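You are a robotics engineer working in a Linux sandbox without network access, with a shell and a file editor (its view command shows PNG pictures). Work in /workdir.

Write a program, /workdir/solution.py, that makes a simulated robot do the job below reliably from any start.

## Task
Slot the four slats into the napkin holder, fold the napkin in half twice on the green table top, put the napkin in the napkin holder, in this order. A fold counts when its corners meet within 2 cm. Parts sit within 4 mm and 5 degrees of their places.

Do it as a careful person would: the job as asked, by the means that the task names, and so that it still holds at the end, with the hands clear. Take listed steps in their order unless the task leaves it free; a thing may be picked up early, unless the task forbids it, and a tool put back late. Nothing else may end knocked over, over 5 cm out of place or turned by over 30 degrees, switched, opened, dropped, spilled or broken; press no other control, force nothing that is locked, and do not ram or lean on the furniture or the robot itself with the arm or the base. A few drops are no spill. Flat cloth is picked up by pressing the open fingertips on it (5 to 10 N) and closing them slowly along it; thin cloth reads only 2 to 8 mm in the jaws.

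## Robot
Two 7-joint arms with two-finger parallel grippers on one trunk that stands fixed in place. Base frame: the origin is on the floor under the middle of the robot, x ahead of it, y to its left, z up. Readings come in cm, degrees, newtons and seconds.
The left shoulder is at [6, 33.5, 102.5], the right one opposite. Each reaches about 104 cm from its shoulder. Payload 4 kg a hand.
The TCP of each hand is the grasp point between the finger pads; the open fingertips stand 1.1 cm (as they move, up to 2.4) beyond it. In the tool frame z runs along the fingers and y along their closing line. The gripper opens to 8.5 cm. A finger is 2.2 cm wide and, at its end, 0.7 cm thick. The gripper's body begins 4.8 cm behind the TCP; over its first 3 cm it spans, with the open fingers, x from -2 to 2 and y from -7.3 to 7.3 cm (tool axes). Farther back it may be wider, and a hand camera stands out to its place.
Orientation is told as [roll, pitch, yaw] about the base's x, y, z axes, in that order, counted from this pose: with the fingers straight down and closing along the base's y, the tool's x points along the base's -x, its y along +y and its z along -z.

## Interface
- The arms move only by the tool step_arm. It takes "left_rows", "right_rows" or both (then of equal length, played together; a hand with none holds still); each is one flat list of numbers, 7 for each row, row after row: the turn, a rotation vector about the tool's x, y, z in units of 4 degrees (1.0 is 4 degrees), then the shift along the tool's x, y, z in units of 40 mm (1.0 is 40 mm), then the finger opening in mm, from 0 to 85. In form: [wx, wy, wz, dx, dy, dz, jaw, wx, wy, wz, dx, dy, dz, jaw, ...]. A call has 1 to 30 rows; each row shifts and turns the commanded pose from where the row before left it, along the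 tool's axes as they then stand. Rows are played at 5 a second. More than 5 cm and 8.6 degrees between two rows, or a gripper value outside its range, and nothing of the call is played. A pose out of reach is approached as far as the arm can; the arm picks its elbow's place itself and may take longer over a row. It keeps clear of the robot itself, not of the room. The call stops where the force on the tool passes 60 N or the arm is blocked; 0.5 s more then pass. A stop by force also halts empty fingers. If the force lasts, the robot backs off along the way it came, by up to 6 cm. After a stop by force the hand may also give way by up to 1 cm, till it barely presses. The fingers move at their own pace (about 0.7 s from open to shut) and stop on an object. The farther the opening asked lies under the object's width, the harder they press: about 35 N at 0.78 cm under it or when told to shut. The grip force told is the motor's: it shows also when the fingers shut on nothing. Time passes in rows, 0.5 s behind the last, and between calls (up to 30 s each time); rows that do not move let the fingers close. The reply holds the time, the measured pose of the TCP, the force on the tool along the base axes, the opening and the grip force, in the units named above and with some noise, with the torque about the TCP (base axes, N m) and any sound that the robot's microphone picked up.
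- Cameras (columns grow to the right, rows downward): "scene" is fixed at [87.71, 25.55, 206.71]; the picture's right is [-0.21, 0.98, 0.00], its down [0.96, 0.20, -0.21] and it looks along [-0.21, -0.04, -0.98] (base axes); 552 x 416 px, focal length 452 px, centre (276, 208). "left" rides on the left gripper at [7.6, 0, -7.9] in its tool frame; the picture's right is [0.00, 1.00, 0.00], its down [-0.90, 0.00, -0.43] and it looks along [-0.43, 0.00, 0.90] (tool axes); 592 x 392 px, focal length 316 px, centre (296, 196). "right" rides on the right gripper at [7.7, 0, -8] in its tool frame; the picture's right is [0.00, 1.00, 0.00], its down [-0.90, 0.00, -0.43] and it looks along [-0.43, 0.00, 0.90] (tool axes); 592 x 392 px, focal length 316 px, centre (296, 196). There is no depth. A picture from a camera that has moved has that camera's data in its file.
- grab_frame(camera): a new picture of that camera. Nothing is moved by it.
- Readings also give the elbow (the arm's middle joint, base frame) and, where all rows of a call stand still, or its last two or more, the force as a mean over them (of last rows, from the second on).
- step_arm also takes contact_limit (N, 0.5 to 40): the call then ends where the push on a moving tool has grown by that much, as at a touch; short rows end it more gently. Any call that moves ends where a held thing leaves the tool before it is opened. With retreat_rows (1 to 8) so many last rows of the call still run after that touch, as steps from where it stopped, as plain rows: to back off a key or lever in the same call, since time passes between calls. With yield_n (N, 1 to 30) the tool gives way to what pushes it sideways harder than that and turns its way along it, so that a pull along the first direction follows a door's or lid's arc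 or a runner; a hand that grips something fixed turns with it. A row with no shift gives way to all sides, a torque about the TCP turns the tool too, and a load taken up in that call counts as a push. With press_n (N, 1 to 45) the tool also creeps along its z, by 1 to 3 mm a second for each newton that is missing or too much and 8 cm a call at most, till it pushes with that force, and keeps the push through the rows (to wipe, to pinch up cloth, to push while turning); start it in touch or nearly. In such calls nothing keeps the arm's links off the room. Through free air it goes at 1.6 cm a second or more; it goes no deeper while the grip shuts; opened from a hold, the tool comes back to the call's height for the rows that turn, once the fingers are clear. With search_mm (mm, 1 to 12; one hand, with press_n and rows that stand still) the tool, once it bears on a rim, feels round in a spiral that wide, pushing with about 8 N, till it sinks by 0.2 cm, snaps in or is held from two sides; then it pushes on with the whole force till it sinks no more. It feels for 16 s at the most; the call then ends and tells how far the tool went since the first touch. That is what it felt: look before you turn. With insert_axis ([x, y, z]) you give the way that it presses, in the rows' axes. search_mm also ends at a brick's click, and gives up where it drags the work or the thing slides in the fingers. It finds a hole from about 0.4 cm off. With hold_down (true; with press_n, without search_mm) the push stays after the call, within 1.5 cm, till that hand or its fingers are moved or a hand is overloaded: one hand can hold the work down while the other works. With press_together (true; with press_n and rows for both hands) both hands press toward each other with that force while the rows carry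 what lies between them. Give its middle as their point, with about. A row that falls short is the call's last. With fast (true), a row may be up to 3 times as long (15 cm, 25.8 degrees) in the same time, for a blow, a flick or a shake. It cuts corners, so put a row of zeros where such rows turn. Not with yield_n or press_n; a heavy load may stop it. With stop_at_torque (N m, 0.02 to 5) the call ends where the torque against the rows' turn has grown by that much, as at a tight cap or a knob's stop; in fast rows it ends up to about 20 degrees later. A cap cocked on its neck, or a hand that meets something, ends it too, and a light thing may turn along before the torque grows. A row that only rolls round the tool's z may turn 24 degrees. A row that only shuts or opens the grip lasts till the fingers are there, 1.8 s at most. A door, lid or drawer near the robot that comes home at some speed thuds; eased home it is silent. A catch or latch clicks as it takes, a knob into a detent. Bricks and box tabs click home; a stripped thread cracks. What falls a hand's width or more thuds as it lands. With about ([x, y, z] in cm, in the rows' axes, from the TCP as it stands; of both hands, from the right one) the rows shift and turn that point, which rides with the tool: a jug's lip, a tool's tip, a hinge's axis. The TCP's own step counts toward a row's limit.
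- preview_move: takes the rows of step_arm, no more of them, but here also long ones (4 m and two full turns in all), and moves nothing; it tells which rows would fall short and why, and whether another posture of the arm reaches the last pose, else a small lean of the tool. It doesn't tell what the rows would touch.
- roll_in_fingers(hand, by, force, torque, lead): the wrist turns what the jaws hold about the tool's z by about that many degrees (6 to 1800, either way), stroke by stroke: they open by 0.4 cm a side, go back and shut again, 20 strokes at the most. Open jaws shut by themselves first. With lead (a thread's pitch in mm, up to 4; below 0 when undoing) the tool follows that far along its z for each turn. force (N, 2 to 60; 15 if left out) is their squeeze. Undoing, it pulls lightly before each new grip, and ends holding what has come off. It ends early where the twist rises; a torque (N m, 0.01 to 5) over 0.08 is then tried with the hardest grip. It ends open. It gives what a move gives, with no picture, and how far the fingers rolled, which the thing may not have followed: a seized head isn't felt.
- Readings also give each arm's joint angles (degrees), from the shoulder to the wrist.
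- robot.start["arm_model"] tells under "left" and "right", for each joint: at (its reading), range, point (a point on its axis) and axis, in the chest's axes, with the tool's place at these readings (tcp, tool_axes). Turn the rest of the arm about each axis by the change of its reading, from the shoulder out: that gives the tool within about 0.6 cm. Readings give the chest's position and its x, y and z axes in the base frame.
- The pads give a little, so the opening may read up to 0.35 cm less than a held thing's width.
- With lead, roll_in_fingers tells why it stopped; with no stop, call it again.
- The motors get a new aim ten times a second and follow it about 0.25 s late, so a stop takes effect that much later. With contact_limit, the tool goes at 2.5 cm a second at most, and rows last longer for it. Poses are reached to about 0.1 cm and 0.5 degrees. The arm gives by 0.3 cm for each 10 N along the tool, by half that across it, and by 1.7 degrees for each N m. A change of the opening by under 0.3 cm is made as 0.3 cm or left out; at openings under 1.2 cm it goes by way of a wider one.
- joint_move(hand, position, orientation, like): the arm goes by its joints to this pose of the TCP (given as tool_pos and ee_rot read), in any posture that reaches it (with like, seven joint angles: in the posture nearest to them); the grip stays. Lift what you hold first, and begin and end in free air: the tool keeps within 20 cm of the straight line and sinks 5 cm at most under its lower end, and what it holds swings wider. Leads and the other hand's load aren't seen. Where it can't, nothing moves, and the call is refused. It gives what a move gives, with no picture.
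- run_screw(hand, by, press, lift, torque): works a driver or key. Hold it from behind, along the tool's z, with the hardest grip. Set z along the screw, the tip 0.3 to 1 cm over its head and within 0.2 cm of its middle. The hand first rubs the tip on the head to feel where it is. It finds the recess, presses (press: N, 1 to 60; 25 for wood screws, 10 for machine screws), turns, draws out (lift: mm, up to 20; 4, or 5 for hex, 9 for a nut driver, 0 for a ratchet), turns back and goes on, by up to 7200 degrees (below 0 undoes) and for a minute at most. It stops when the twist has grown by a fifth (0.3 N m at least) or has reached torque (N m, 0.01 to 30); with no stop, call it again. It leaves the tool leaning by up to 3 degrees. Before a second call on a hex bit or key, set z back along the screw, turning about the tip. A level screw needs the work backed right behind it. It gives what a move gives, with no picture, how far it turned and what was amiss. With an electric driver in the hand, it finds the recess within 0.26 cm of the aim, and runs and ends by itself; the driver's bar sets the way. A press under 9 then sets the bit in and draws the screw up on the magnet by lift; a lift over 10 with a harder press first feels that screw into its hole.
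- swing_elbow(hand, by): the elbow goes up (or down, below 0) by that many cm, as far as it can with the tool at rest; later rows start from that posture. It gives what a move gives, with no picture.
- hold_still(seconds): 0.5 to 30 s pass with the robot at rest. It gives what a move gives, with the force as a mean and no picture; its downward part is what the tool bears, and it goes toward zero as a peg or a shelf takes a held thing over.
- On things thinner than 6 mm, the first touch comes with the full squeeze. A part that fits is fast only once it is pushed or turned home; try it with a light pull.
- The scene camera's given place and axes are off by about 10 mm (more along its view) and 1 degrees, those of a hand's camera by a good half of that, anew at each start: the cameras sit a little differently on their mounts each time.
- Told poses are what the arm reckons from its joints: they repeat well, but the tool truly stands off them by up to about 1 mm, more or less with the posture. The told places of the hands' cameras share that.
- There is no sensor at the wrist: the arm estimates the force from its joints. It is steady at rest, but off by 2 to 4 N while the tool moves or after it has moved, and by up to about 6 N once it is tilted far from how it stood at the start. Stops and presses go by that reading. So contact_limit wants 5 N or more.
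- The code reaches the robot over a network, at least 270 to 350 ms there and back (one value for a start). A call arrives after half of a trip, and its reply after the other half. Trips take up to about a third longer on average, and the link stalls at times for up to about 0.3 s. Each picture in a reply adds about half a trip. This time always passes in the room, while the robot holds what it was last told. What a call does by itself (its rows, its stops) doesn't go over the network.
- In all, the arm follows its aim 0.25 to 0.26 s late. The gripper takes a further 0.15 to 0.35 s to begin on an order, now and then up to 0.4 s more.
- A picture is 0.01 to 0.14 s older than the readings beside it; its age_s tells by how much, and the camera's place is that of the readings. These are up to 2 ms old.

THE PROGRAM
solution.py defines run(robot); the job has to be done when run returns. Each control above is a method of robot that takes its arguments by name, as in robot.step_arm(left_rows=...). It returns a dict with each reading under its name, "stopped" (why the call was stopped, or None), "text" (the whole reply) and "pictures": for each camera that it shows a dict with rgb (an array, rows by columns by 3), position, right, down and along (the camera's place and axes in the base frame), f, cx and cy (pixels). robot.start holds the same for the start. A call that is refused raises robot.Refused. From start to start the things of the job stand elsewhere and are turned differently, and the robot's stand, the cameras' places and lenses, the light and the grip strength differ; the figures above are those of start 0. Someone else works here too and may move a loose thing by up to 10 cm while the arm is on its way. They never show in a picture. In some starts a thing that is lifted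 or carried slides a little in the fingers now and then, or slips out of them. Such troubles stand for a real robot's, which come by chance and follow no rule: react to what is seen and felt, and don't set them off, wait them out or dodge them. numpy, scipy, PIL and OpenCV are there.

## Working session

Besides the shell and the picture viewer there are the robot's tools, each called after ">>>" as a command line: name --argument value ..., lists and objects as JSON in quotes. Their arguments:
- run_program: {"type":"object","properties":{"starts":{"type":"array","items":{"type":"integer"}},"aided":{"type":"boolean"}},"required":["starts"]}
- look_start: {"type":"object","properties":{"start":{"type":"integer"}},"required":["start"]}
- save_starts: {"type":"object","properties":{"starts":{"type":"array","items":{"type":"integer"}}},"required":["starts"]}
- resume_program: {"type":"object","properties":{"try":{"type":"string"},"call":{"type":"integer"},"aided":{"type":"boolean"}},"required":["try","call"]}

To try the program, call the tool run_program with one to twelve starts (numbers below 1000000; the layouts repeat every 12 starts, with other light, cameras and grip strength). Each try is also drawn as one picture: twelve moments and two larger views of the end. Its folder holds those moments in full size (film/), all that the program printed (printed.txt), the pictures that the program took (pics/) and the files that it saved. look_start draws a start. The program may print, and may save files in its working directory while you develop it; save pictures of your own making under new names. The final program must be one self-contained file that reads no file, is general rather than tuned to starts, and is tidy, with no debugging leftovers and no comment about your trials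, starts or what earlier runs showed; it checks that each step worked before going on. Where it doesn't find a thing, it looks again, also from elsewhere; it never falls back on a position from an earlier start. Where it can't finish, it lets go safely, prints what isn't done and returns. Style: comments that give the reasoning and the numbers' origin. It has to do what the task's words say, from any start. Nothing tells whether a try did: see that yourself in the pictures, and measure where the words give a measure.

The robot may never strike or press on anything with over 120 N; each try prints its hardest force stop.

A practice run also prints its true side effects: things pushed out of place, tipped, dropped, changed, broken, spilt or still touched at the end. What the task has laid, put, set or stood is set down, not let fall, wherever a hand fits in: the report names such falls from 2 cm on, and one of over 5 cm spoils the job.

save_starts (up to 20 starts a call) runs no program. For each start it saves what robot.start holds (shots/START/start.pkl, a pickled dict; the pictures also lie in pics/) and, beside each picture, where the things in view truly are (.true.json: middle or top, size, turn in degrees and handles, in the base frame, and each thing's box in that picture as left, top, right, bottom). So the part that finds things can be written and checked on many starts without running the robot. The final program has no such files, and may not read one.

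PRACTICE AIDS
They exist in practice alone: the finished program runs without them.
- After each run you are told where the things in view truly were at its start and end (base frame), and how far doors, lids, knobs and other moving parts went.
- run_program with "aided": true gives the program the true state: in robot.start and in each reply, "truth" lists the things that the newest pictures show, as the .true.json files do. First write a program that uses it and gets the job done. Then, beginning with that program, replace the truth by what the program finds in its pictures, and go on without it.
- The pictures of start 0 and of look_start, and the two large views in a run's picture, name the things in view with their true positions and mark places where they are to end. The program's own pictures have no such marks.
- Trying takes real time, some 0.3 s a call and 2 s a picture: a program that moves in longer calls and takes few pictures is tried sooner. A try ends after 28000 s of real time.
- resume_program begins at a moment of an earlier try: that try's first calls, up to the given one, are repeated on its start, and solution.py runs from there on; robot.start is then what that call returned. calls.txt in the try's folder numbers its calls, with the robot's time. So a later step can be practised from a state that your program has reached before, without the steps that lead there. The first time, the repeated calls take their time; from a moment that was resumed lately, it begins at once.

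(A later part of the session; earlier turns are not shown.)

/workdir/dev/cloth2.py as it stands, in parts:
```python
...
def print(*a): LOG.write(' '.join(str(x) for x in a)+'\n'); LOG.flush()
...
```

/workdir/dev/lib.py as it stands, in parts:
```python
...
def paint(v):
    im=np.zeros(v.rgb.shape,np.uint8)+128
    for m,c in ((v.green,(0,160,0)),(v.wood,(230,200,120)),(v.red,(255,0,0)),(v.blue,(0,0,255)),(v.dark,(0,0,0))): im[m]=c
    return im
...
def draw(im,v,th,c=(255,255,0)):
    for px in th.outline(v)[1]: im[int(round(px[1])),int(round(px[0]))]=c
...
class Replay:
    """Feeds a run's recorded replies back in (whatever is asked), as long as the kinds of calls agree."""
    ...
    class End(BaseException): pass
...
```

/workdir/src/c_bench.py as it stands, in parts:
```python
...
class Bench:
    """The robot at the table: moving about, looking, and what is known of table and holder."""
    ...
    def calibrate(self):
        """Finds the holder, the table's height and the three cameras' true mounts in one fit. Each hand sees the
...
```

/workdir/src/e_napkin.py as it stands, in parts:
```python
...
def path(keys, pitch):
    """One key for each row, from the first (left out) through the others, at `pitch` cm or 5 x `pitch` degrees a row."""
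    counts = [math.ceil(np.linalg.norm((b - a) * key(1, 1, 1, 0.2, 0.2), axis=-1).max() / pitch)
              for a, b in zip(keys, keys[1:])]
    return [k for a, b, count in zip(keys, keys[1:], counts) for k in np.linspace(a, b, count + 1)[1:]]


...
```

>>> run_program --starts '[24,25,26,27,28,29,30,31,32,33,34,35]' --aided true

```text
start 24: the program ran to its end; ended at 931 s after 406 calls; force stops 0; side effects: none; picture: runs/030_start24/film.png
truly, at the start (base frame, cm): napkin holder middle [66.6, -10.3, 76.1], turned -163.0 degrees; side slat middle [60.0, 56.8, 76.6], turned -126.0 degrees; side slat middle [62.8, 54.8, 76.6], turned -126.0 degrees; side slat middle [65.5, 52.7, 76.6], turned -126.0 degrees; side slat middle [68.3, 50.7, 76.6], turned -126.0 degrees; napkin middle [67.0, 25.1, 74.0], its own corners [[50.9, 42.4, 74.1], [50.0, 10.2, 74.1], [82.2, 8.5, 74.1], [83.2, 40.8, 74.1]], 100% lying open; green table top top [79.8, 25.0, 74.0], turned -90.0 degrees; napkin holder top [66.6, -10.3, 75.0], turned -163.0 degrees; slotted block middle [64.2, 53.8, 74.9], turned -126.0 degrees
truly, at the end (base frame, cm): napkin holder middle [66.3, -10.3, 76.1], turned -163.0 degrees; side slat middle [69.4, -20.3, 77.0], turned 17.0 degrees; side slat middle [56.4, -13.3, 77.0], turned 107.0 degrees; side slat middle [63.3, -0.4, 77.0], turned -163.0 degrees; side slat middle [76.3, -7.3, 77.0], turned 107.0 degrees; napkin middle [66.2, -11.0, 75.4], its own corners [[60.7, -20.6, 75.1], [61.2, -20.3, 75.4], [61.3, -20.3, 75.5], [61.1, -20.4, 75.1]], 26% lying open; green table top top [79.8, 25.0, 74.0], turned -90.0 degrees; napkin holder top [66.3, -10.3, 75.0], turned -163.0 degrees; blue cased muffin middle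 [48.3, -61.5, 77.1], turned -129.0 degrees; muffin board middle [60.3, -69.5, 74.4], turned -90.0 degrees; slotted block middle [64.2, 53.7, 74.9], turned -126.0 degrees

start 25: the program ran to its end; ended at 263 s after 114 calls; force stops 0; side effects: none; picture: runs/030_start25/film.png
truly, at the start (base frame, cm): napkin holder middle [68.3, -7.4, 76.1], turned 18.0 degrees; side slat middle [57.0, 60.3, 76.6], turned -104.0 degrees; side slat middle [60.3, 59.5, 76.6], turned -104.0 degrees; side slat middle [63.6, 58.7, 76.6], turned -104.0 degrees; side slat middle [66.9, 57.9, 76.6], turned -104.0 degrees; napkin middle [74.6, 28.8, 74.0], its own corners [[58.4, 45.9, 74.1], [57.7, 13.6, 74.1], [90.0, 12.3, 74.1], [90.6, 44.6, 74.1]], 100% lying open; green table top top [79.8, 30.0, 74.0], turned -90.0 degrees; napkin holder top [68.3, -7.4, 75.0], turned 18.0 degrees; slotted block middle [62.0, 59.1, 74.9], turned -104.0 degrees
truly, at the end (base frame, cm): napkin holder middle [68.3, -7.4, 76.1], turned 18.0 degrees; side slat middle [57.0, 60.3, 76.6], turned -104.0 degrees; side slat middle [60.3, 59.5, 76.6], turned -104.0 degrees; side slat middle [63.6, 58.7, 76.6], turned -104.0 degrees; side slat middle [66.9, 57.9, 76.6], turned -104.0 degrees; napkin middle [74.6, 28.8, 74.0], its own corners [[58.4, 45.9, 74.1], [57.7, 13.6, 74.1], [90.0, 12.3, 74.1], [90.6, 44.6, 74.1]], 100% lying open; green table top top [79.8, 30.0, 74.0], turned -90.0 degrees; napkin holder top [68.3, -7.4, 75.0], turned 18.0 degrees; blue cased muffin middle [48.3, -56.5, 77.1], turned -129.0 degrees; red cased muffin middle [48.3, -64.5, 77.1], turned 106.0 degrees; green cased muffin middle [56.3, -56.5, 77.1], turned 12.0 degrees; blue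 cased muffin middle [56.3, -64.5, 77.1], turned -113.0 degrees; green cased muffin middle [64.3, -56.5, 77.1], turned -160.0 degrees; muffin board middle [60.3, -64.5, 74.4], turned -90.0 degrees; slotted block middle [62.0, 59.1, 74.9], turned -104.0 degrees; red cased muffin middle [64.3, -64.5, 77.1], turned 90.0 degrees
Not done (the pictures of the holder do not agree): 4 of the 4 slats, 2 of the 2 folds, and putting the napkin in the holder.

start 26: the program ran to its end; ended at 657 s after 307 calls; force stops 0; side effects: none; picture: runs/030_start26/film.png
truly, at the start (base frame, cm): napkin holder middle [67.8, -7.5, 76.1], turned 89.0 degrees; side slat middle [63.6, 58.1, 76.6], turned -122.0 degrees; side slat middle [66.5, 56.3, 76.6], turned -122.0 degrees; side slat middle [69.4, 54.5, 76.6], turned -122.0 degrees; side slat middle [72.3, 52.7, 76.6], turned -122.0 degrees; napkin middle [76.3, 25.7, 74.0], its own corners [[60.7, 43.4, 74.1], [58.9, 11.1, 74.1], [91.1, 8.7, 74.1], [92.9, 41.0, 74.1]], 100% lying open; green table top top [79.8, 25.0, 74.0], turned -90.0 degrees; napkin holder top [67.8, -7.5, 75.0], turned 89.0 degrees; slotted block middle [68.0, 55.4, 74.9], turned -122.0 degrees
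truly, at the end (base frame, cm): napkin holder middle [67.6, -7.4, 76.1], turned 88.0 degrees; side slat middle [68.0, 3.0, 77.0], turned 178.0 degrees; side slat middle [57.3, -7.1, 77.0], turned 88.0 degrees; side slat middle [67.3, -17.8, 77.0], turned 178.0 degrees; side slat middle [78.1, -7.8, 77.0], turned -92.0 degrees; napkin middle [68.4, -7.8, 75.4], its own corners [[60.5, -15.6, 75.1], [60.9, -14.6, 75.3], [60.9, -14.6, 75.4], [60.5, -15.2, 75.1]], 26% lying open; green table top top [79.8, 25.0, 74.0], turned -90.0 degrees; napkin holder top [67.6, -7.4, 75.0], turned 88.0 degrees; blue cased muffin middle [48.3, -61.5, 77.1], turned -129.0 degrees; muffin board middle [60.3, -69.5, 74.4], turned -90.0 degrees; slotted block middle [67.9, 55.5, 74.9], turned -122.0 degrees

start 27: the program ran to its end; ended at 667 s after 306 calls; force stops 0; side effects: none; picture: runs/030_start27/film.png
truly, at the start (base frame, cm): napkin holder middle [73.1, -8.2, 76.1], turned 153.0 degrees; side slat middle [64.3, 61.3, 76.6], turned -123.0 degrees; side slat middle [67.1, 59.5, 76.6], turned -123.0 degrees; side slat middle [70.0, 57.6, 76.6], turned -123.0 degrees; side slat middle [72.9, 55.8, 76.6], turned -123.0 degrees; napkin middle [70.3, 25.0, 74.0], its own corners [[53.8, 41.9, 74.1], [53.6, 9.5, 74.1], [85.9, 8.7, 74.1], [86.1, 41.0, 74.1]], 100% lying open; green table top top [79.8, 25.0, 74.0], turned -90.0 degrees; napkin holder top [73.1, -8.2, 75.0], turned 153.0 degrees; slotted block middle [68.6, 58.6, 74.9], turned -123.0 degrees
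truly, at the end (base frame, cm): napkin holder middle [73.1, -8.1, 76.1], turned 152.0 degrees; side slat middle [64.0, -3.2, 77.0], turned 62.0 degrees; side slat middle [68.2, -17.3, 77.0], turned 152.0 degrees; side slat middle [78.0, 1.1, 77.0], turned 152.0 degrees; side slat middle [82.2, -13.0, 77.0], turned -118.0 degrees; napkin middle [73.1, -7.9, 75.4], its own corners [[62.5, -11.1, 75.2], [63.1, -11.0, 75.3], [63.2, -11.5, 75.3], [62.8, -10.7, 75.1]], 27% lying open; green table top top [79.8, 25.0, 74.0], turned -90.0 degrees; napkin holder top [73.1, -8.1, 75.0], turned 152.0 degrees; blue cased muffin middle [48.3, -61.5, 77.1], turned -129.0 degrees; red cased muffin middle [48.3, -69.5, 77.1], turned 106.0 degrees; green cased muffin middle [56.3, -61.5, 77.1], turned 12.0 degrees; blue cased muffin middle [56.3, -69.5, 77.1], turned -113.0 degrees; green cased muffin middle [64.3, -61.5, 77.1], turned -160.0 degrees; muffin board middle [60.3, -69.5, 74.4], turned -90.0 degrees; red cased muffin middle [64.3, -69.5, 77.1], turned 90.0 degrees; slotted block middle [68.5, 58.6, 74.9], turned -123.0 degrees

start 28: the program ran to its end; ended at 698 s after 311 calls; force stops 0; side effects: none; picture: runs/030_start28/film.png
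truly, at the start (base frame, cm): napkin holder middle [71.3, -13.0, 76.1], turned -146.0 degrees; side slat middle [58.3, 53.5, 76.6], turned -100.0 degrees; side slat middle [61.7, 52.9, 76.6], turned -100.0 degrees; side slat middle [65.0, 52.3, 76.6], turned -100.0 degrees; side slat middle [68.4, 51.7, 76.6], turned -100.0 degrees; napkin middle [74.4, 24.7, 74.0], its own corners [[56.8, 40.4, 74.1], [58.9, 8.2, 74.1], [91.1, 9.6, 74.1], [89.1, 41.8, 74.1]], 100% lying open; green table top top [79.8, 25.0, 74.0], turned -90.0 degrees; napkin holder top [71.3, -13.0, 75.0], turned -146.0 degrees; slotted block middle [63.3, 52.6, 74.9], turned -100.0 degrees
truly, at the end (base frame, cm): napkin holder middle [71.0, -13.1, 76.1], turned -146.0 degrees; side slat middle [79.6, -7.2, 77.0], turned -56.0 degrees; side slat middle [65.2, -4.5, 77.0], turned 34.0 degrees; side slat middle [62.4, -19.0, 77.0], turned -56.0 degrees; side slat middle [76.9, -21.6, 77.0], turned -146.0 degrees; napkin middle [70.9, -13.3, 75.4], its own corners [[69.2, -24.1, 75.1], [69.4, -23.7, 75.4], [69.5, -23.7, 75.5], [68.9, -23.9, 75.1]], 26% lying open; green table top top [79.8, 25.0, 74.0], turned -90.0 degrees; napkin holder top [71.0, -13.1, 75.0], turned -146.0 degrees; blue cased muffin middle [48.3, -61.5, 77.1], turned -129.0 degrees; red cased muffin middle [48.3, -69.5, 77.1], turned 106.0 degrees; green cased muffin middle [56.3, -61.5, 77.1], turned 12.0 degrees; blue cased muffin middle [56.3, -69.5, 77.1], turned -113.0 degrees; green cased muffin middle [64.3, -61.5, 77.1], turned -160.0 degrees; slotted block middle [63.3, 52.6, 74.9], turned -101.0 degrees; muffin board middle [60.3, -69.5, 74.4], turned -90.0 degrees; red cased muffin middle [64.3, -69.5,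 77.1], turned 90.0 degrees

start 29: the program ran to its end; ended at 604 s after 277 calls; force stops 0; side effects: none; picture: runs/030_start29/film.png
truly, at the start (base frame, cm): napkin holder middle [64.1, -9.2, 76.1], turned 2.0 degrees; side slat middle [57.2, 52.8, 76.6], turned -73.0 degrees; side slat middle [60.4, 53.8, 76.6], turned -73.0 degrees; side slat middle [63.7, 54.8, 76.6], turned -73.0 degrees; side slat middle [66.9, 55.8, 76.6], turned -73.0 degrees; napkin middle [70.3, 24.9, 74.0], its own corners [[53.8, 41.9, 74.1], [53.6, 9.5, 74.1], [85.9, 8.6, 74.1], [86.2, 41.0, 74.1]], 100% lying open; green table top top [79.8, 25.0, 74.0], turned -90.0 degrees; napkin holder top [64.1, -9.2, 75.0], turned 2.0 degrees; slotted block middle [62.1, 54.3, 74.9], turned -73.0 degrees
truly, at the end (base frame, cm): napkin holder middle [64.1, -9.0, 76.1], turned 3.0 degrees; side slat middle [63.6, 1.4, 77.0], turned -178.0 degrees; side slat middle [53.7, -9.5, 77.0], turned 93.0 degrees; side slat middle [64.6, -19.5, 77.0], turned -177.0 degrees; side slat middle [74.5, -8.6, 77.0], turned 93.0 degrees; napkin middle [63.8, -9.0, 75.4], its own corners [[56.4, -17.2, 75.2], [56.8, -16.9, 75.3], [56.8, -17.0, 75.4], [56.5, -17.1, 75.1]], 26% lying open; green table top top [79.8, 25.0, 74.0], turned -90.0 degrees; napkin holder top [64.1, -9.0, 75.0], turned 3.0 degrees; blue cased muffin middle [48.3, -61.5, 77.1], turned -129.0 degrees; red cased muffin middle [48.3, -69.5, 77.1], turned 106.0 degrees; green cased muffin middle [56.3, -61.5, 77.1], turned 12.0 degrees; blue cased muffin middle [56.3, -69.5, 77.1], turned -113.0 degrees; slotted block middle [62.1, 54.3, 74.9], turned -73.0 degrees; green cased muffin middle [64.3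, -61.5, 77.1], turned -160.0 degrees; muffin board middle [60.3, -69.5, 74.4], turned -90.0 degrees; red cased muffin middle [64.3, -69.5, 77.1], turned 90.0 degrees

start 30: the program ran to its end; ended at 742 s after 340 calls; force stops 0; side effects: none; picture: runs/030_start30/film.png
truly, at the start (base frame, cm): napkin holder middle [70.8, -8.5, 76.1], turned 118.0 degrees; side slat middle [59.0, 52.9, 76.6], turned -70.0 degrees; side slat middle [62.2, 54.0, 76.6], turned -70.0 degrees; side slat middle [65.4, 55.1, 76.6], turned -70.0 degrees; side slat middle [68.6, 56.3, 76.6], turned -70.0 degrees; napkin middle [70.3, 25.0, 74.0], its own corners [[53.8, 41.9, 74.1], [53.6, 9.5, 74.1], [85.9, 8.7, 74.1], [86.1, 41.0, 74.1]], 100% lying open; green table top top [79.8, 25.0, 74.0], turned -90.0 degrees; napkin holder top [70.8, -8.5, 75.0], turned 118.0 degrees; slotted block middle [63.8, 54.6, 74.9], turned -70.0 degrees
truly, at the end (base frame, cm): napkin holder middle [70.7, -8.4, 76.1], turned 118.0 degrees; side slat middle [79.9, -3.5, 77.0], turned 118.0 degrees; side slat middle [65.7, 0.6, 77.0], turned -152.0 degrees; side slat middle [61.5, -13.5, 77.0], turned 118.0 degrees; side slat middle [75.7, -17.6, 77.0], turned -152.0 degrees; napkin middle [70.6, -8.7, 75.6], its own corners [[68.6, -18.7, 75.1], [68.4, -18.3, 75.6], [68.6, -18.4, 75.6], [65.7, -18.9, 75.1]], 26% lying open; green table top top [79.8, 25.0, 74.0], turned -90.0 degrees; napkin holder top [70.7, -8.4, 75.0], turned 118.0 degrees; blue cased muffin middle [48.3, -61.5, 77.1], turned -129.0 degrees; red cased muffin middle [48.3, -69.5, 77.1], turned 106.0 degrees; green cased muffin middle [56.3, -61.5, 77.1], turned 12.0 degrees; blue cased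 muffin middle [56.3, -69.5, 77.1], turned -113.0 degrees; green cased muffin middle [64.3, -61.5, 77.1], turned -160.0 degrees; slotted block middle [63.6, 54.5, 74.9], turned -70.0 degrees; muffin board middle [60.3, -69.5, 74.4], turned -90.0 degrees; red cased muffin middle [64.3, -69.5, 77.1], turned 90.0 degrees

start 31: the program ran to its end; ended at 693 s after 308 calls; force stops 0; side effects: none; picture: runs/030_start31/film.png
truly, at the start (base frame, cm): napkin holder middle [74.7, -11.8, 76.1], turned 75.0 degrees; side slat middle [63.4, 54.6, 76.6], turned -97.0 degrees; side slat middle [66.8, 54.1, 76.6], turned -97.0 degrees; side slat middle [70.2, 53.7, 76.6], turned -97.0 degrees; side slat middle [73.5, 53.3, 76.6], turned -97.0 degrees; napkin middle [67.2, 26.1, 74.0], its own corners [[51.0, 43.3, 74.1], [50.3, 11.0, 74.1], [82.6, 9.7, 74.1], [83.2, 42.0, 74.1]], 100% lying open; green table top top [79.8, 25.0, 74.0], turned -90.0 degrees; napkin holder top [74.7, -11.8, 75.0], turned 75.0 degrees
truly, at the end (base frame, cm): napkin holder middle [74.3, -11.8, 76.1], turned 74.0 degrees; side slat middle [77.2, -1.8, 77.0], turned -16.0 degrees; side slat middle [64.3, -9.0, 77.0], turned -106.0 degrees; side slat middle [71.6, -21.9, 77.0], turned 164.0 degrees; side slat middle [84.4, -14.7, 77.0], turned -106.0 degrees; napkin middle [74.4, -12.4, 75.4], its own corners [[64.5, -17.5, 75.1], [65.0, -17.3, 75.4], [65.7, -17.8, 75.4], [64.9, -17.6, 75.1]], 27% lying open; green table top top [79.8, 25.0, 74.0], turned -90.0 degrees; napkin holder top [74.3, -11.8, 75.0], turned 74.0 degrees; blue cased muffin middle [48.3, -61.5, 77.1], turned -129.0 degrees; red cased muffin middle [48.3, -69.5, 77.1], turned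 106.0 degrees; green cased muffin middle [56.3, -61.5, 77.1], turned 12.0 degrees; blue cased muffin middle [56.3, -69.5, 77.1], turned -113.0 degrees; green cased muffin middle [64.3, -61.5, 77.1], turned -160.0 degrees; muffin board middle [60.3, -69.5, 74.4], turned -90.0 degrees; red cased muffin middle [64.3, -69.5, 77.1], turned 90.0 degrees; slotted block middle [68.5, 53.9, 74.9], turned -97.0 degrees

start 32: the program ran to its end; ended at 600 s after 277 calls; force stops 0; side effects: none; picture: runs/030_start32/film.png
truly, at the start (base frame, cm): napkin holder middle [66.6, -6.0, 76.1], turned -89.0 degrees; side slat middle [64.2, 56.7, 76.6], turned -113.0 degrees; side slat middle [67.4, 55.3, 76.6], turned -113.0 degrees; side slat middle [70.5, 54.0, 76.6], turned -113.0 degrees; side slat middle [73.6, 52.7, 76.6], turned -113.0 degrees; napkin middle [74.4, 24.8, 74.0], its own corners [[57.2, 40.8, 74.1], [58.5, 8.6, 74.1], [90.8, 9.3, 74.1], [89.4, 41.5, 74.1]], 100% lying open; green table top top [79.8, 25.0, 74.0], turned -90.0 degrees; napkin holder top [66.6, -6.0, 75.0], turned -89.0 degrees; slotted block middle [68.9, 54.7, 74.9], turned -113.0 degrees
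truly, at the end (base frame, cm): napkin holder middle [66.5, -5.9, 76.1], turned -89.0 degrees; side slat middle [66.3, 4.4, 77.0], turned -179.0 degrees; side slat middle [56.1, -6.2, 77.0], turned 92.0 degrees; side slat middle [66.8, -16.4, 77.0], turned -179.0 degrees; side slat middle [76.9, -5.6, 77.0], turned 91.0 degrees; napkin middle [66.7, -6.5, 75.4], its own corners [[59.7, -14.5, 75.2], [59.2, -13.4, 75.2], [59.4, -14.0, 75.3], [58.8, -13.8, 75.1]], 27% lying open; green table top top [79.8, 25.0, 74.0], turned -90.0 degrees; napkin holder top [66.5, -5.9, 75.0], turned -89.0 degrees; blue cased muffin middle [48.3, -61.5, 77.1], turned -129.0 degrees; green cased muffin middle [56.3, -61.5, 77.1], turned 12.0 degrees; blue cased muffin middle [56.3, -69.5, 77.1], turned -113.0 degrees; green cased muffin middle [64.3, -61.5, 77.1], turned -160.0 degrees; muffin board middle [60.3, -69.5, 74.4], turned -90.0 degrees; red cased muffin middle [64.3, -69.5, 77.1], turned 90.0 degrees; slotted block middle [68.8, 54.8, 74.9], turned -113.0 degrees; blue cased muffin middle [72.3, -61.5, 77.1], turned -176.0 degrees

start 33: the program ran to its end; ended at 787 s after 368 calls; force stops 0; side effects: none; picture: runs/030_start33/film.png
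truly, at the start (base frame, cm): napkin holder middle [72.5, -11.8, 76.1], turned -162.0 degrees; side slat middle [57.9, 57.2, 76.6], turned -74.0 degrees; side slat middle [61.1, 58.1, 76.6], turned -74.0 degrees; side slat middle [64.4, 59.1, 76.6], turned -74.0 degrees; side slat middle [67.7, 60.0, 76.6], turned -74.0 degrees; napkin middle [70.3, 24.9, 74.0], its own corners [[53.8, 41.9, 74.1], [53.6, 9.5, 74.1], [85.9, 8.6, 74.1], [86.2, 41.0, 74.1]], 100% lying open; green table top top [79.8, 25.0, 74.0], turned -90.0 degrees; napkin holder top [72.5, -11.8, 75.0], turned -162.0 degrees; slotted block middle [62.8, 58.6, 74.9], turned -74.0 degrees
truly, at the end (base frame, cm): napkin holder middle [72.3, -11.7, 76.1], turned -162.0 degrees; side slat middle [69.1, -1.8, 77.0], turned -162.0 degrees; side slat middle [62.4, -15.0, 77.0], turned 108.0 degrees; side slat middle [82.2, -8.5, 77.0], turned 108.0 degrees; side slat middle [75.6, -21.5, 77.0], turned -162.0 degrees; napkin middle [72.6, -11.4, 75.4], its own corners [[68.2, -21.4, 75.1], [68.2, -20.7, 75.2], [68.3, -21.0, 75.3], [68.0, -21.1, 75.1]], 26% lying open; green table top top [79.8, 25.0, 74.0], turned -90.0 degrees; napkin holder top [72.3, -11.7, 75.0], turned -162.0 degrees; blue cased muffin middle [48.3, -61.5, 77.1], turned -129.0 degrees; slotted block middle [62.7, 58.6, 74.9], turned -74.0 degrees; muffin board middle [60.3, -69.5, 74.4], turned -90.0 degrees

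start 34: the program ran to its end; ended at 754 s after 338 calls; force stops 0; side effects: none; picture: runs/030_start34/film.png
truly, at the start (base frame, cm): napkin holder middle [71.2, -7.2, 76.1], turned 72.0 degrees; side slat middle [60.5, 61.6, 76.6], turned -117.0 degrees; side slat middle [63.5, 60.0, 76.6], turned -117.0 degrees; side slat middle [66.5, 58.4, 76.6], turned -117.0 degrees; side slat middle [69.6, 56.9, 76.6], turned -117.0 degrees; napkin middle [73.5, 23.1, 74.0], its own corners [[57.3, 40.2, 74.1], [56.6, 7.9, 74.1], [88.9, 6.6, 74.1], [89.5, 38.9, 74.1]], 100% lying open; green table top top [79.8, 25.0, 74.0], turned -90.0 degrees; napkin holder top [71.2, -7.2, 75.0], turned 72.0 degrees; slotted block middle [65.0, 59.2, 74.9], turned -117.0 degrees
truly, at the end (base frame, cm): napkin holder middle [70.9, -7.1, 76.1], turned 71.0 degrees; side slat middle [61.0, -3.7, 77.0], turned 71.0 degrees; side slat middle [67.5, -17.0, 77.0], turned 161.0 degrees; side slat middle [74.3, 2.7, 77.0], turned 161.0 degrees; side slat middle [80.7, -10.5, 77.0], turned -109.0 degrees; napkin middle [70.3, -7.8, 75.3], its own corners [[60.6, -12.7, 75.1], [60.5, -11.9, 75.4], [61.1, -12.5, 75.4], [60.9, -11.8, 75.1]], 27% lying open; green table top top [79.8, 25.0, 74.0], turned -90.0 degrees; napkin holder top [70.9, -7.1, 75.0], turned 71.0 degrees; blue cased muffin middle [48.3, -61.5, 77.1], turned -129.0 degrees; red cased muffin middle [48.3, -69.5, 77.1], turned 106.0 degrees; green cased muffin middle [56.3, -61.5, 77.1], turned 12.0 degrees; blue cased muffin middle [56.3, -69.5, 77.1], turned -113.0 degrees; green cased muffin middle [64.3, -61.5, 77.1], turned -160.0 degrees; muffin board middle [60.3, -69.5, 74.4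], turned -90.0 degrees; slotted block middle [65.0, 59.2, 74.9], turned -117.0 degrees; red cased muffin middle [64.3, -69.5, 77.1], turned 90.0 degrees

start 35: the program ran to its end; ended at 870 s after 381 calls; force stops 0; side effects: none; picture: runs/030_start35/film.png
truly, at the start (base frame, cm): napkin holder middle [69.6, -6.3, 76.1], turned -95.0 degrees; side slat middle [59.1, 57.8, 76.6], turned -88.0 degrees; side slat middle [62.5, 57.9, 76.6], turned -88.0 degrees; side slat middle [65.9, 58.0, 76.6], turned -88.0 degrees; side slat middle [69.3, 58.2, 76.6], turned -88.0 degrees; napkin middle [70.3, 24.9, 74.0], its own corners [[53.8, 41.9, 74.1], [53.6, 9.5, 74.1], [85.9, 8.6, 74.1], [86.2, 41.0, 74.1]], 100% lying open; green table top top [79.8, 25.0, 74.0], turned -90.0 degrees; napkin holder top [69.6, -6.3, 75.0], turned -95.0 degrees; slotted block middle [64.2, 58.0, 74.9], turned -88.0 degrees
truly, at the end (base frame, cm):
```

```bash
cd /workdir; python dev/cs.py '030_*' | cut -c1-200; grep -E "fit|calib|!!" runs/030_start25/log.txt | cut -c1-200; grep -E "fit" runs/029_start25/log.txt | head -3 | cut -c1-200
```

```text
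== 030_start24
  31 75.5 variant 0 None
  53 ## stopped in row 5 (left hand): the held thing left the tool; the commanded pose is now the measured one
  54 128.8 !! Mishap the slat slipped out [next_slat:872, handle:955, take:1010, check_held:1015]
  78 ## stopped in row 17 (left hand): the held thing left the tool; the commanded pose is now the measured one
  79 184.7 !! Mishap the slat slipped out [handle:955, seat:1039, carry:1030, check_held:1015]
  146 ## stopped in row 11 (left hand): the held thing left the tool; the commanded pose is now the measured one
  147 341.2 !! Mishap the slat slipped out [handle:955, seat:1039, carry:1030, check_held:1015]
   297 fold  top 74.2 s[33.5,33.0] t0.9 f0.93
    307 left seen-exp [-0.1  0.9] true-seen [[0.0, -0.0]]
    309 right seen-exp [-0.8  0.4] true-seen [[0.3, 0.0]]
   337 fold_over [0.8,-1.0] [0.9,0.4] top 75.6 s[33.5,16.9] t0.4 f0.92
    345 left seen-exp [0.8 0.4] true-seen [[0.6, -0.6], [-0.3, 0.3]]
    347 right seen-exp [1.2 0.1] true-seen []
    350 left seen-exp [0.4 1.9] true-seen [[0.5, -0.5], [-0.4, 0.3]]
    352 right seen-exp [-0.4  0.2] true-seen []
   376 put_away max 0.9 [[0.0,0.0,0.0],[0.5,-0.3,0.6],[0.6,-0.2,0.7],[0.8,-0.4,0.0]] top 77.7 
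== 030_start25
  114 262.7 !! GiveUp the pictures of the holder do not agree [run:1678, run:1592, _cal2:1711, calibrate:742]
== 030_start26
  30 70.3 variant 2 None
   197 fold  top 74.1 s[33.6,33.1] t-1.4 f0.92
    207 left seen-exp [-1.  -0.4] true-seen [[0.1, 0.1]]
    209 right seen-exp [-1.2 -0.7] true-seen [[0.1, -0.1]]
   238 fold_over [-0.1,0.4] [0.2,-0.4] top 75.8 s[33.2,17.0] t1.7 f0.91
    246 left seen-exp [-0.1  0.8] true-seen [[0.0, -0.1], [0.1, -0.5]]
    248 right seen-exp [0.9 0.2] true-seen []
    251 left seen-exp [0. 2.] true-seen [[0.0, -0.0], [0.1, -0.5]]
    253 right seen-exp [-0.2  0.9] true-seen []
   277 put_away max 1.3 [[0.0,0.0,0.0],[-0.5,1.1,0.2],[-0.1,1.3,0.3],[-0.1,0.5,0.0]] top 76.7 
== 030_start27
  30 70.9 variant 3 None
   196 fold  top 74.1 s[33.6,33.0] t-1.2 f0.92
    206 left seen-exp [-0.4  0. ] true-seen [[0.1, 0.0]]
    208 right seen-exp [-0.6 -0.5] true-seen [[0.0, -0.1]]
   237 fold_over [-0.1,0.2] [0.3,-0.6] top 75.7 s[33.0,17.0] t1.7 f0.91
    245 left seen-exp [0.  0.8] true-seen [[-0.0, 0.0], [0.1, -0.3]]
    247 right seen-exp [1.1 0.4] true-seen []
    250 left seen-exp [0.3 1.9] true-seen [[0.1, 0.1], [0.2, -0.2]]
    252 right seen-exp [-0.2 -0.7] true-seen []
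   276 put_away max 0.7 [[0.0,-0.3,0.1],[0.4,0.1,0.2],[0.6,-0.3,0.2],[0.0,0.0,0.0]] top 76.7 
== 030_start28
  31 75.1 variant 4 None
   202 fold  top 74.1 s[33.4,33.1] t-0.3 f0.93
    212 left seen-exp [0.  0.8] true-seen [[0.1, 0.1]]
    214 right seen-exp [-0.8  0.3] true-seen [[0.2, 0.0]]
   242 fold_over [0.7,-0.8] [0.8,0.1] top 75.6 s[33.5,16.9] t1.3 f0.91
    250 left seen-exp [0.6 1. ] true-seen [[0.3, -0.2], [-0.1, 0.1]]
    252 right seen-exp [1.7 1.2] true-seen []
    255 left seen-exp [0.2 1.9] true-seen [[0.2, -0.1], [-0.1, 0.1]]
    257 right seen-exp [-0.5  0.9] true-seen []
   281 put_away max 1.0 [[0.0,0.0,0.0],[0.5,-0.3,0.8],[0.6,-0.2,0.8],[0.4,-0.2,0.0]] top 77.2 
== 030_start29
  30 71.9 variant 5 None
   167 fold  top 74.1 s[33.6,33.0] t-1.6 f0.92
    177 left seen-exp [-0.2 -0.3] true-seen [[0.0, -0.2]]
    179 right seen-exp [-0.2 -0.7] true-seen [[0.2, -0.1]]
   208 fold_over [0.3,0.0] [0.6,-0.3] top 75.7 s[33.2,17.1] t-0.0 f0.92
    216 left seen-exp [0.  0.6] true-seen [[0.0, -0.1], [-0.4, -0.1]]
    218 right seen-exp [0.6 0.3] true-seen []
    221 left seen-exp [0.2 1.8] true-seen [[0.3, 0.1], [-0.1, 0.1]]
    223 right seen-exp [-0.1 -1.2] true-seen []
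   247 put_away max 0.7 [[0.0,0.0,0.0],[0.4,0.3,0.2],[0.5,0.3,0.3],[0.4,0.0,0.0]] top 76.5 
== 030_start30
  30 71.2 variant 6 None
  115 242.9 !! Mishap the slat has slid in the fingers [run:843, next_slat:872, handle:955, seat:1049]
   230 fold  top 74.1 s[33.6,33.0] t-1.2 f0.93
    240 left seen-exp [-0.1  0.1] true-seen [[0.2, 0.0]]
    242 right seen-exp [ 0.1 -0.4] true-seen [[-0.1, 0.0]]
   271 fold_over [0.0,0.1] [0.4,0.0] top 75.9 s[33.3,16.8] t1.0 f0.91
    279 left seen-exp [0.2 1. ] true-seen [[0.1, -0.1], [0.1, -0.2]]
    281 right seen-exp [1.3 1.1] true-seen []
    284 left seen-exp [0. 2.] true-seen [[0.2, -0.1], [0.1, -0.2]]
    286 right seen-exp [-0.6  1.2] true-seen []
   310 put_away max 1.1 [[0.0,0.0,0.0],[0.0,0.4,0.9],[0.2,0.4,1.0],[-0.1,0.6,0.0]] top 78.1 
== 030_start31
  31 73.8 variant 7 None
   198 fold  top 74.2 s[33.5,33.0] t-0.1 f0.93
    208 left seen-exp [-0.1  0.7] true-seen [[0.2, -0.1]]
    210 right seen-exp [-0.9  0. ] true-seen [[0.2, 0.1]]
   239 fold_over [0.9,-0.6] [1.0,0.4] top 75.6 s[33.6,17.0] t0.2 f0.91
    247 left seen-exp [0.5 0.4] true-seen [[0.4, -0.3], [-0.5, 0.2]]
    249 right seen-exp [0.7 0. ] true-seen []
    252 left seen-exp [0.5 1.8] true-seen [[0.5, -0.3], [-0.4, 0.3]]
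    254 right seen-exp [-0.4 -0.8] true-seen []
   278 put_away max 1.3 [[0.0,0.0,0.0],[0.4,0.1,0.4],[1.2,0.0,0.5],[1.0,-0.4,0.0]] top 77.9 
== 030_start32
  30 70.0 variant 8 None
   167 fold  top 74.1 s[33.5,33.1] t-1.1 f0.93
    177 left seen-exp [-1.2 -0. ] true-seen [[0.2, 0.1]]
    179 right seen-exp [-1.3 -0.8] true-seen [[-0.1, 0.2]]
   208 fold_over [-0.4,0.7] [-0.1,-1.1] top 75.9 s[33.4,16.9] t1.5 f0.91
    216 left seen-exp [0.1 0.8] true-seen [[-0.2, 0.4], [0.2, -0.3]]
    218 right seen-exp [1.3 0.7] true-seen []
    221 left seen-exp [-0.2  2.1] true-seen [[-0.0, 0.6], [0.2, -0.2]]
    223 right seen-exp [-1.1  0.9] true-seen []
   247 put_away max 1.6 [[0.0,0.0,0.0],[-1.0,1.3,0.1],[-0.5,0.7,0.2],[-0.3,0.7,0.0]] top 77.1 
== 030_start33
  31 71.6 variant 9 None
  113 ## stopped in row 24 (left hand): the held thing left the tool; the commanded pose is now the measured one
  115 242.1 !! Mishap the slat slipped out [handle:955, seat:1039, carry:1030, check_held:1015]
  201 421.4 !! Mishap the slat has slid in the fingers [run:843, next_slat:872, handle:955, seat:1049]
   258 fold  top 74.1 s[33.6,33.1] t-1.0 f0.92
    268 left seen-exp [-0.6 -0.1] true-seen [[0.1, 0.1]]
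    270 right seen-exp [-1.  -0.3] true-seen [[0.1, -0.2]]
   299 fold_over [0.0,0.2] [0.3,-0.4] top 75.7 s[33.1,17.0] t0.5 f0.92
    307 left seen-exp [0.2 0.3] true-seen [[-0.1, 0.0], [-0.2, -0.2]]
    309 right seen-exp [0.8 0.1] true-seen []
    312 left seen-exp [0. 2.] true-seen [[0.0, 0.0], [-0.1, -0.2]]
    314 right seen-exp [-0.3  1.2] true-seen []
   338 put_away max 0.6 [[-0.2,-0.2,0.1],[-0.4,0.4,0.2],[-0.2,0.3,0.2],[0.0,0.0,0.0]] top 76.7 
== 030_start34
  58 139.1 variant 10 None
   228 fold  top 74.1 s[33.6,33.0] t-1.6 f0.92
    238 left seen-exp [0.1 0.1] true-seen [[-0.0, -0.1]]
    240 right seen-exp [ 0.1 -0.6] true-seen [[0.2, -0.0]]
   269 fold_over [0.1,0.2] [0.4,0.1] top 75.9 s[33.0,16.8] t2.0 f0.91
    277 left seen-exp [0.2 0.7] true-seen [[0.1, -0.2], [-0.0, -0.6]]
    279 right seen-exp [0.4 0.8] true-seen []
    282 left seen-exp [-0.3  2.2] true-seen [[0.1, -0.1], [-0.1, -0.7]]
    284 right seen-exp [-0.5  1. ] true-seen []
   308 put_away max 1.3 [[0.0,0.0,0.0],[-0.8,0.9,0.6],[0.0,0.5,0.8],[0.1,1.0,0.0]] top 76.1 
== 030_start35
  30 73.0 variant 11 None
  83 ## stopped in row 13 (left hand): the held thing left the tool; the commanded pose is now the measured one
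  84 188.3 !! Mishap the slat slipped out [handle:955, seat:1039, carry:1030, check_held:1015]
  155 352.9 !! Mishap the slat has slid in the fingers [run:843, next_slat:872, handle:955, seat:1049]
   271 fold  top 74.2 s[33.6,33.1] t-1.7 f0.92
    281 left seen-exp [-0.7 -0.2] true-seen [[-3.0, -0.3]]
    283 right seen-exp [-1. -1.] true-seen [[-3.8, -0.2]]
   312 fold_over  top 74.2 s[33.2,17.0] t1.2 f0.92
    320 left seen-exp [0.6 1.4] true-seen []
    322 right seen-exp [1.5 1.1] true-seen []
    325 left seen-exp [1.2 1.8] true-seen []
    327 right seen-exp [-0.2  0.8] true-seen []
   351 put_away  top 74.2 
   0    0.0 > calibrate
  28   66.3   fit H[68.22, -7.39, 75.07] y17.84 s[0.95, 0.99, 0.98, 0.92, 0.81, 0.46, 0.96, 0.99, 0.81, 0.75, 0.47, 0.53, 0.78, 0.81, 0.88, 0.81] d [-0.26, 0.11, 0.56]
  30   72.2   fit H[68.22, -7.39, 75.07] y17.84 s[0.98] d [0.0, 0.0, 0.0]
  56  129.0   fit H[68.22, -7.4, 75.07] y17.84 s[0.86, 0.98, 0.98, 0.92, 0.93, 0.45, 0.78, 0.94, 0.81, 0.78, 0.53, 0.5, 0.91, 0.88, 0.81, 0.97] d [-0.1, 0.0, 0.05]
  58  135.4   fit H[68.22, -7.4, 75.07] y17.84 s[0.97] d [0.0, 0.0, 0.0]
  84  192.1   fit H[68.22, -7.39, 75.06] y17.86 s[0.86, 0.98, 0.98, 0.92, 0.87, 0.5, 0.96, 0.97, 0.81, 0.72, 0.66, 0.56, 0.84, 0.81, 0.91, 0.94] d [-0.08, -0.02, 0.01]
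  86  198.5   fit H[68.22, -7.39, 75.06] y17.86 s[0.97] d [0.0, 0.0, 0.0]
 112  256.3   fit H[68.2, -7.39, 75.07] y17.84 s[0.88, 0.99, 0.99, 0.92, 0.79, 0.44, 0.94, 0.99, 0.78, 0.69, 0.53, 0.56, 0.81, 0.88, 0.81, 0.81] d [-0.11, -0.02, 0.01]
 114  262.7   fit H[68.2, -7.39, 75.07] y17.84 s[0.97] d [0.0, 0.0, 0.0]
 114  262.7   !! GiveUp the pictures of the holder do not agree [run:1678, run:1592, _cal2:1711, calibrate:742]
  28   65.8   fit H[68.22, -7.39, 75.06] y17.84 s[0.95, 0.98, 0.98, 0.91, 0.91, 0.48, 0.97, 0.91, 0.78, 0.59, 0.56, 0.59, 0.75, 0.81, 0.91, 0.81] d [-0.28, 0.11, 0.57]
  30   72.2   fit H[68.22, -7.39, 75.06] y17.84 s[0.98] d [0.0, 0.0, 0.0]
  56  129.1   fit H[68.23, -7.38, 75.07] y17.85 s[0.78, 0.97, 0.99, 0.92, 0.92, 0.69, 0.98, 0.97, 0.81, 0.75, 0.53, 0.62, 0.94, 0.88, 0.78, 0.94] d [-0.09, -0.03, 0.03]
```

View /workdir/runs/030_start35/film.png

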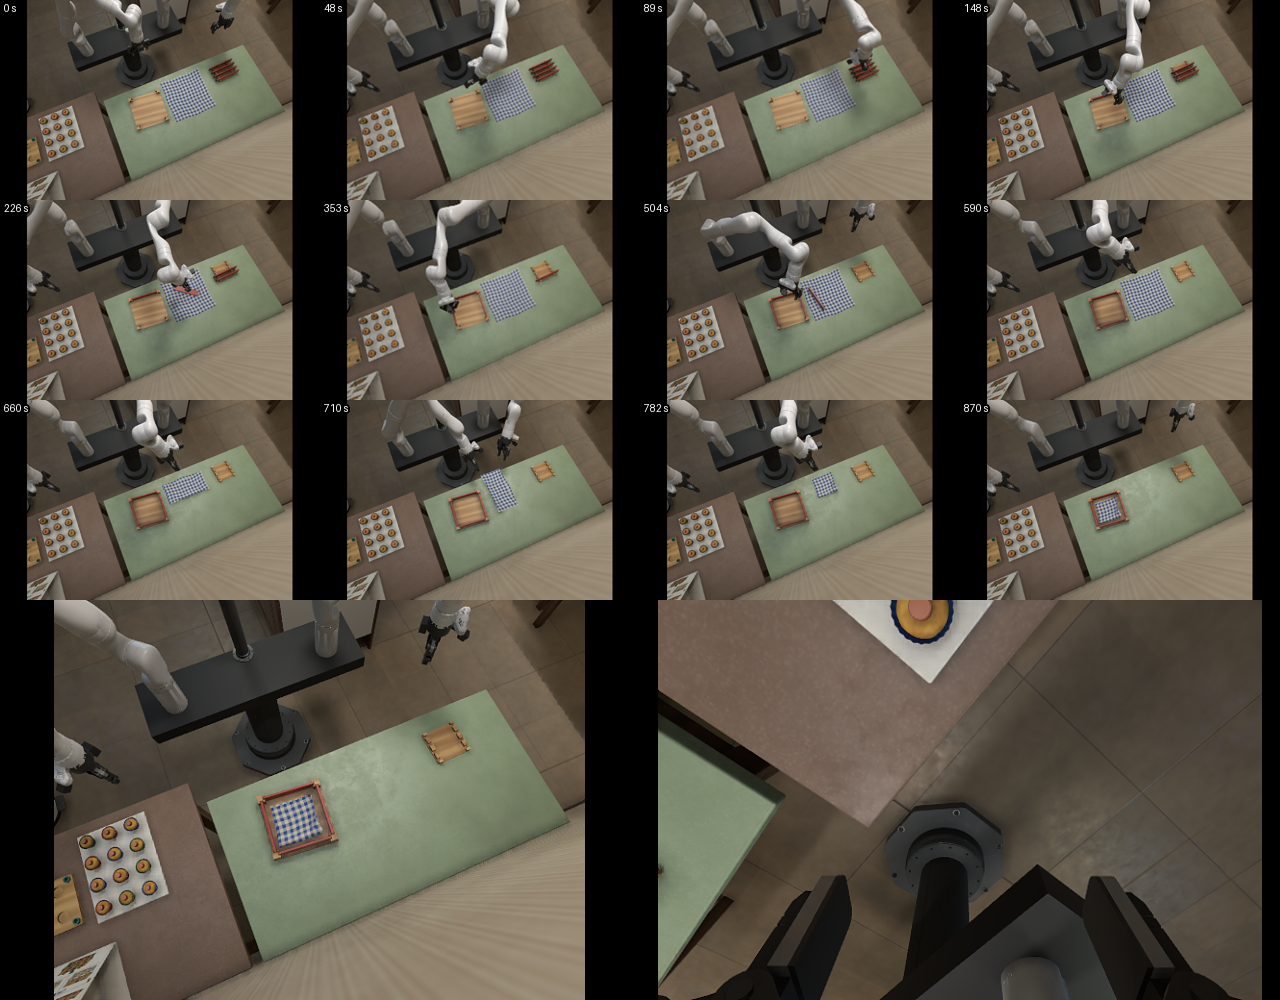

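```bash
cd /workdir; cat dev/lib.py | head -80; cat dev/pk.py; ls runs/030_start25/pics | head -30; grep -h -E "fit H.*, .*, .*, .*, .*, .*, .*, .*, .*, .*, .*, .*, .*, .*" runs/0{19,2?,30}_start*/log.txt | sed -E 's/.*s\[([^]]*)\].*/\1/' | awk -F, '{m=9;for(i=1;i<=8;i++) if($i<m){m=$i;k=i}; print m,k}' | sort -n | head -40 | tr '\n' ';'
```

```text
import sys,time,json,glob,pickle; sys.path.insert(0,'/workdir/dev')
from sh import *
for f in sorted(glob.glob('/workdir/src/[a-y]_*.py')): exec(compile(open(f).read(),f,'exec'))
np.set_printoptions(precision=2,suppress=True,linewidth=200)
def paint(v):
    im=np.zeros(v.rgb.shape,np.uint8)+128
    for m,c in ((v.green,(0,160,0)),(v.wood,(230,200,120)),(v.red,(255,0,0)),(v.blue,(0,0,255)),(v.dark,(0,0,0))): im[m]=c
    return im
def pic(path):
    p=json.load(open(path[:-4]+'.json')); p['rgb']=cv2.imread(path)[...,::-1].copy(); return p
def draw(im,v,th,c=(255,255,0)):
    for px in th.outline(v)[1]: im[int(round(px[1])),int(round(px[0]))]=c
def rec(d):
    f=open(f'/workdir/runs/{d}/rec.pkl','rb'); out=[]
    while True:
        try: out.append(pickle.load(f))
        except EOFError: return out
class Replay:
    """Feeds a run's recorded replies back in (whatever is asked), as long as the kinds of calls agree."""
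    class Refused(Exception): pass
    class End(BaseException): pass
    def __init__(s,d,stop=10**9):
        s.d=d; s.R=rec(d); s.i=0; s.stop=stop; s.start=s.R[0][2]
        for p in s.start['pictures'].values(): p['rgb']=cv2.imdecode(p['rgb'],1)
        s.files=[f for f in sorted(glob.glob(f'/workdir/runs/{d}/pics/*.png'),key=lambda f:int(f.split('/')[-1].split('_')[0])) if not f.split('/')[-1].startswith('000')]
        s.picno={i:k for k,i in enumerate(i for i,r in enumerate(s.R) if r[0]=='grab_frame')}
    def picture(s,i):
        (c,p),=s.R[i][2]['pictures'].items(); f=s.files[s.picno[i]]; assert c in f,(i,c,f)
        return c,dict(p,rgb=cv2.imread(f)[...,::-1].copy())
    def view(s,i,cams): c,p=s.picture(i); return View(cams[c],p)
    def __getattr__(s,name):
        def g(**k):
            s.i+=1
            if s.i>s.stop or s.i>=len(s.R) or s.R[s.i][0]!=name: raise s.End(s.i,name)
            r=dict(s.R[s.i][2])
            if name=='grab_frame': r['pictures']=dict([s.picture(s.i)])
            return r
        return g
def calibrated(d):
    r=Replay(d); b=Bench(r); b.calibrate(); return r,b
def logged(d,pat): return [(int(l.split()[0]),l) for l in open(f'/workdir/runs/{d}/log.txt') if re.search(pat,l)]
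def last_views(r,b,i,n): return [r.view(j,b.cameras) for j in [j for j in r.picno if j<=i][-n:]]
"""pk.py run:call[:x0,y0,x1,y1] ... -> z.png (pictures by call number), -cN columns, -wN width"""
import sys,glob,re,cv2,numpy as np
cols,W=3,480; ims=[]
for a in sys.argv[1:]:
    if a.startswith('-c'): cols=int(a[2:]); continue
    if a.startswith('-w'): W=int(a[2:]); continue
    p=a.split(':'); d=glob.glob('/workdir/runs/'+p[0].replace('/','_start'))[0]
    fs=[f for f in sorted(glob.glob(d+'/pics/*.png'),key=lambda f:int(f.split('/')[-1].split('_')[0])) if not f.split('/')[-1].startswith('000')]
    calls=[int(l.split()[0]) for l in open(d+'/log.txt') if re.search(r'^ *\d+ +[\d.]+ +pic ',l)]
    for c in p[1].split(','):
        im=cv2.imread(fs[calls.index(int(c))])
        if len(p)>2: x0,y0,x1,y1=map(int,p[2].split(',')); im=im[y0:y1,x0:x1]
        im=cv2.resize(im,(W,W*2//3),interpolation=cv2.INTER_CUBIC if im.shape[1]<W else cv2.INTER_AREA); cv2.putText(im,f'{p[0]}:{c}',(3,12),0,.4,(255,255,255)); ims.append(im)
while len(ims)%cols: ims.append(ims[0]*0)
cv2.imwrite('/workdir/z.png',np.clip(np.vstack([np.hstack(ims[i:i+cols]) for i in range(0,len(ims),cols)])*1.15,0,255).astype(np.uint8))
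000_left.json
000_left.png
000_right.json
000_right.png
000_scene.json
000_scene.png
003_scene.json
003_scene.png
007_right.json
007_right.png
011_right.json
011_right.png
015_right.json
015_right.png
019_right.json
019_right.png
027_left.json
027_left.png
031_left.json
031_left.png
035_left.json
035_left.png
039_left.json
039_left.png
042_scene.json
042_scene.png
043_scene.json
043_scene.png
047_right.json
047_right.png
 0.44 6; 0.44 6; 0.45 5; 0.45 6; 0.46 6; 0.47 6; 0.48 6; 0.5 6; 0.57 6; 0.62 5; 0.64 4; 0.66 6; 0.67 4; 0.69 6; 0.7 6; 0.71 6; 0.74 6; 0.75 5; 0.79 5; 0.79 5; 0.79 8; 0.81 6; 0.82 3; 0.82 5; 0.82 5; 0.82 8; 0.84 6; 0.84 7; 0.85 2; 0.86 2; 0.86 5; 0.87 5; 0.87 5; 0.87 5; 0.87 5; 0.87 6;0.87 1; 0.88 4; 0.88 5; 0.88 5;
```

```bash
cd /workdir; cat > /tmp/c1.py <<'E'
import sys; sys.path.insert(0,'/workdir/dev')
from lib import *
ims=[]
for d in sys.argv[1:]:
    r=Replay(d); b=Bench(r); keep={}
    _f=fit
    import lib
    def f2(th,views,*a,**k):
        o=_f(th,views,*a,**k)
        if len(views)==8: keep['v']=views; keep['h']=o; raise r.End()
        return o
    lib.fit=f2
    try: b.calibrate()
    except r.End: pass
    lib.fit=_f
    k=int(np.argmin(keep['h'].support[:8])); v=keep['v'][k]
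    print(d,keep['h'].support[:8],k, v.camera.green)
    a=v.rgb.astype(np.uint8).copy(); p=paint(v); draw(p,v,keep['h'],(255,0,255))
    ims.append(np.hstack([a,p]))
cv2.imwrite('/workdir/z.png',np.vstack(ims)[...,::-1])
E
python /tmp/c1.py 030_start25 030_start34
```

```text
030_start25 [0.95 0.99 0.98 0.92 0.81 0.46 0.96 0.99] 5 [-0.07  0.22]
030_start34 [0.96 0.89 0.98 0.95 0.92 0.44 0.78 0.83] 5 [-0.04  0.18]
```

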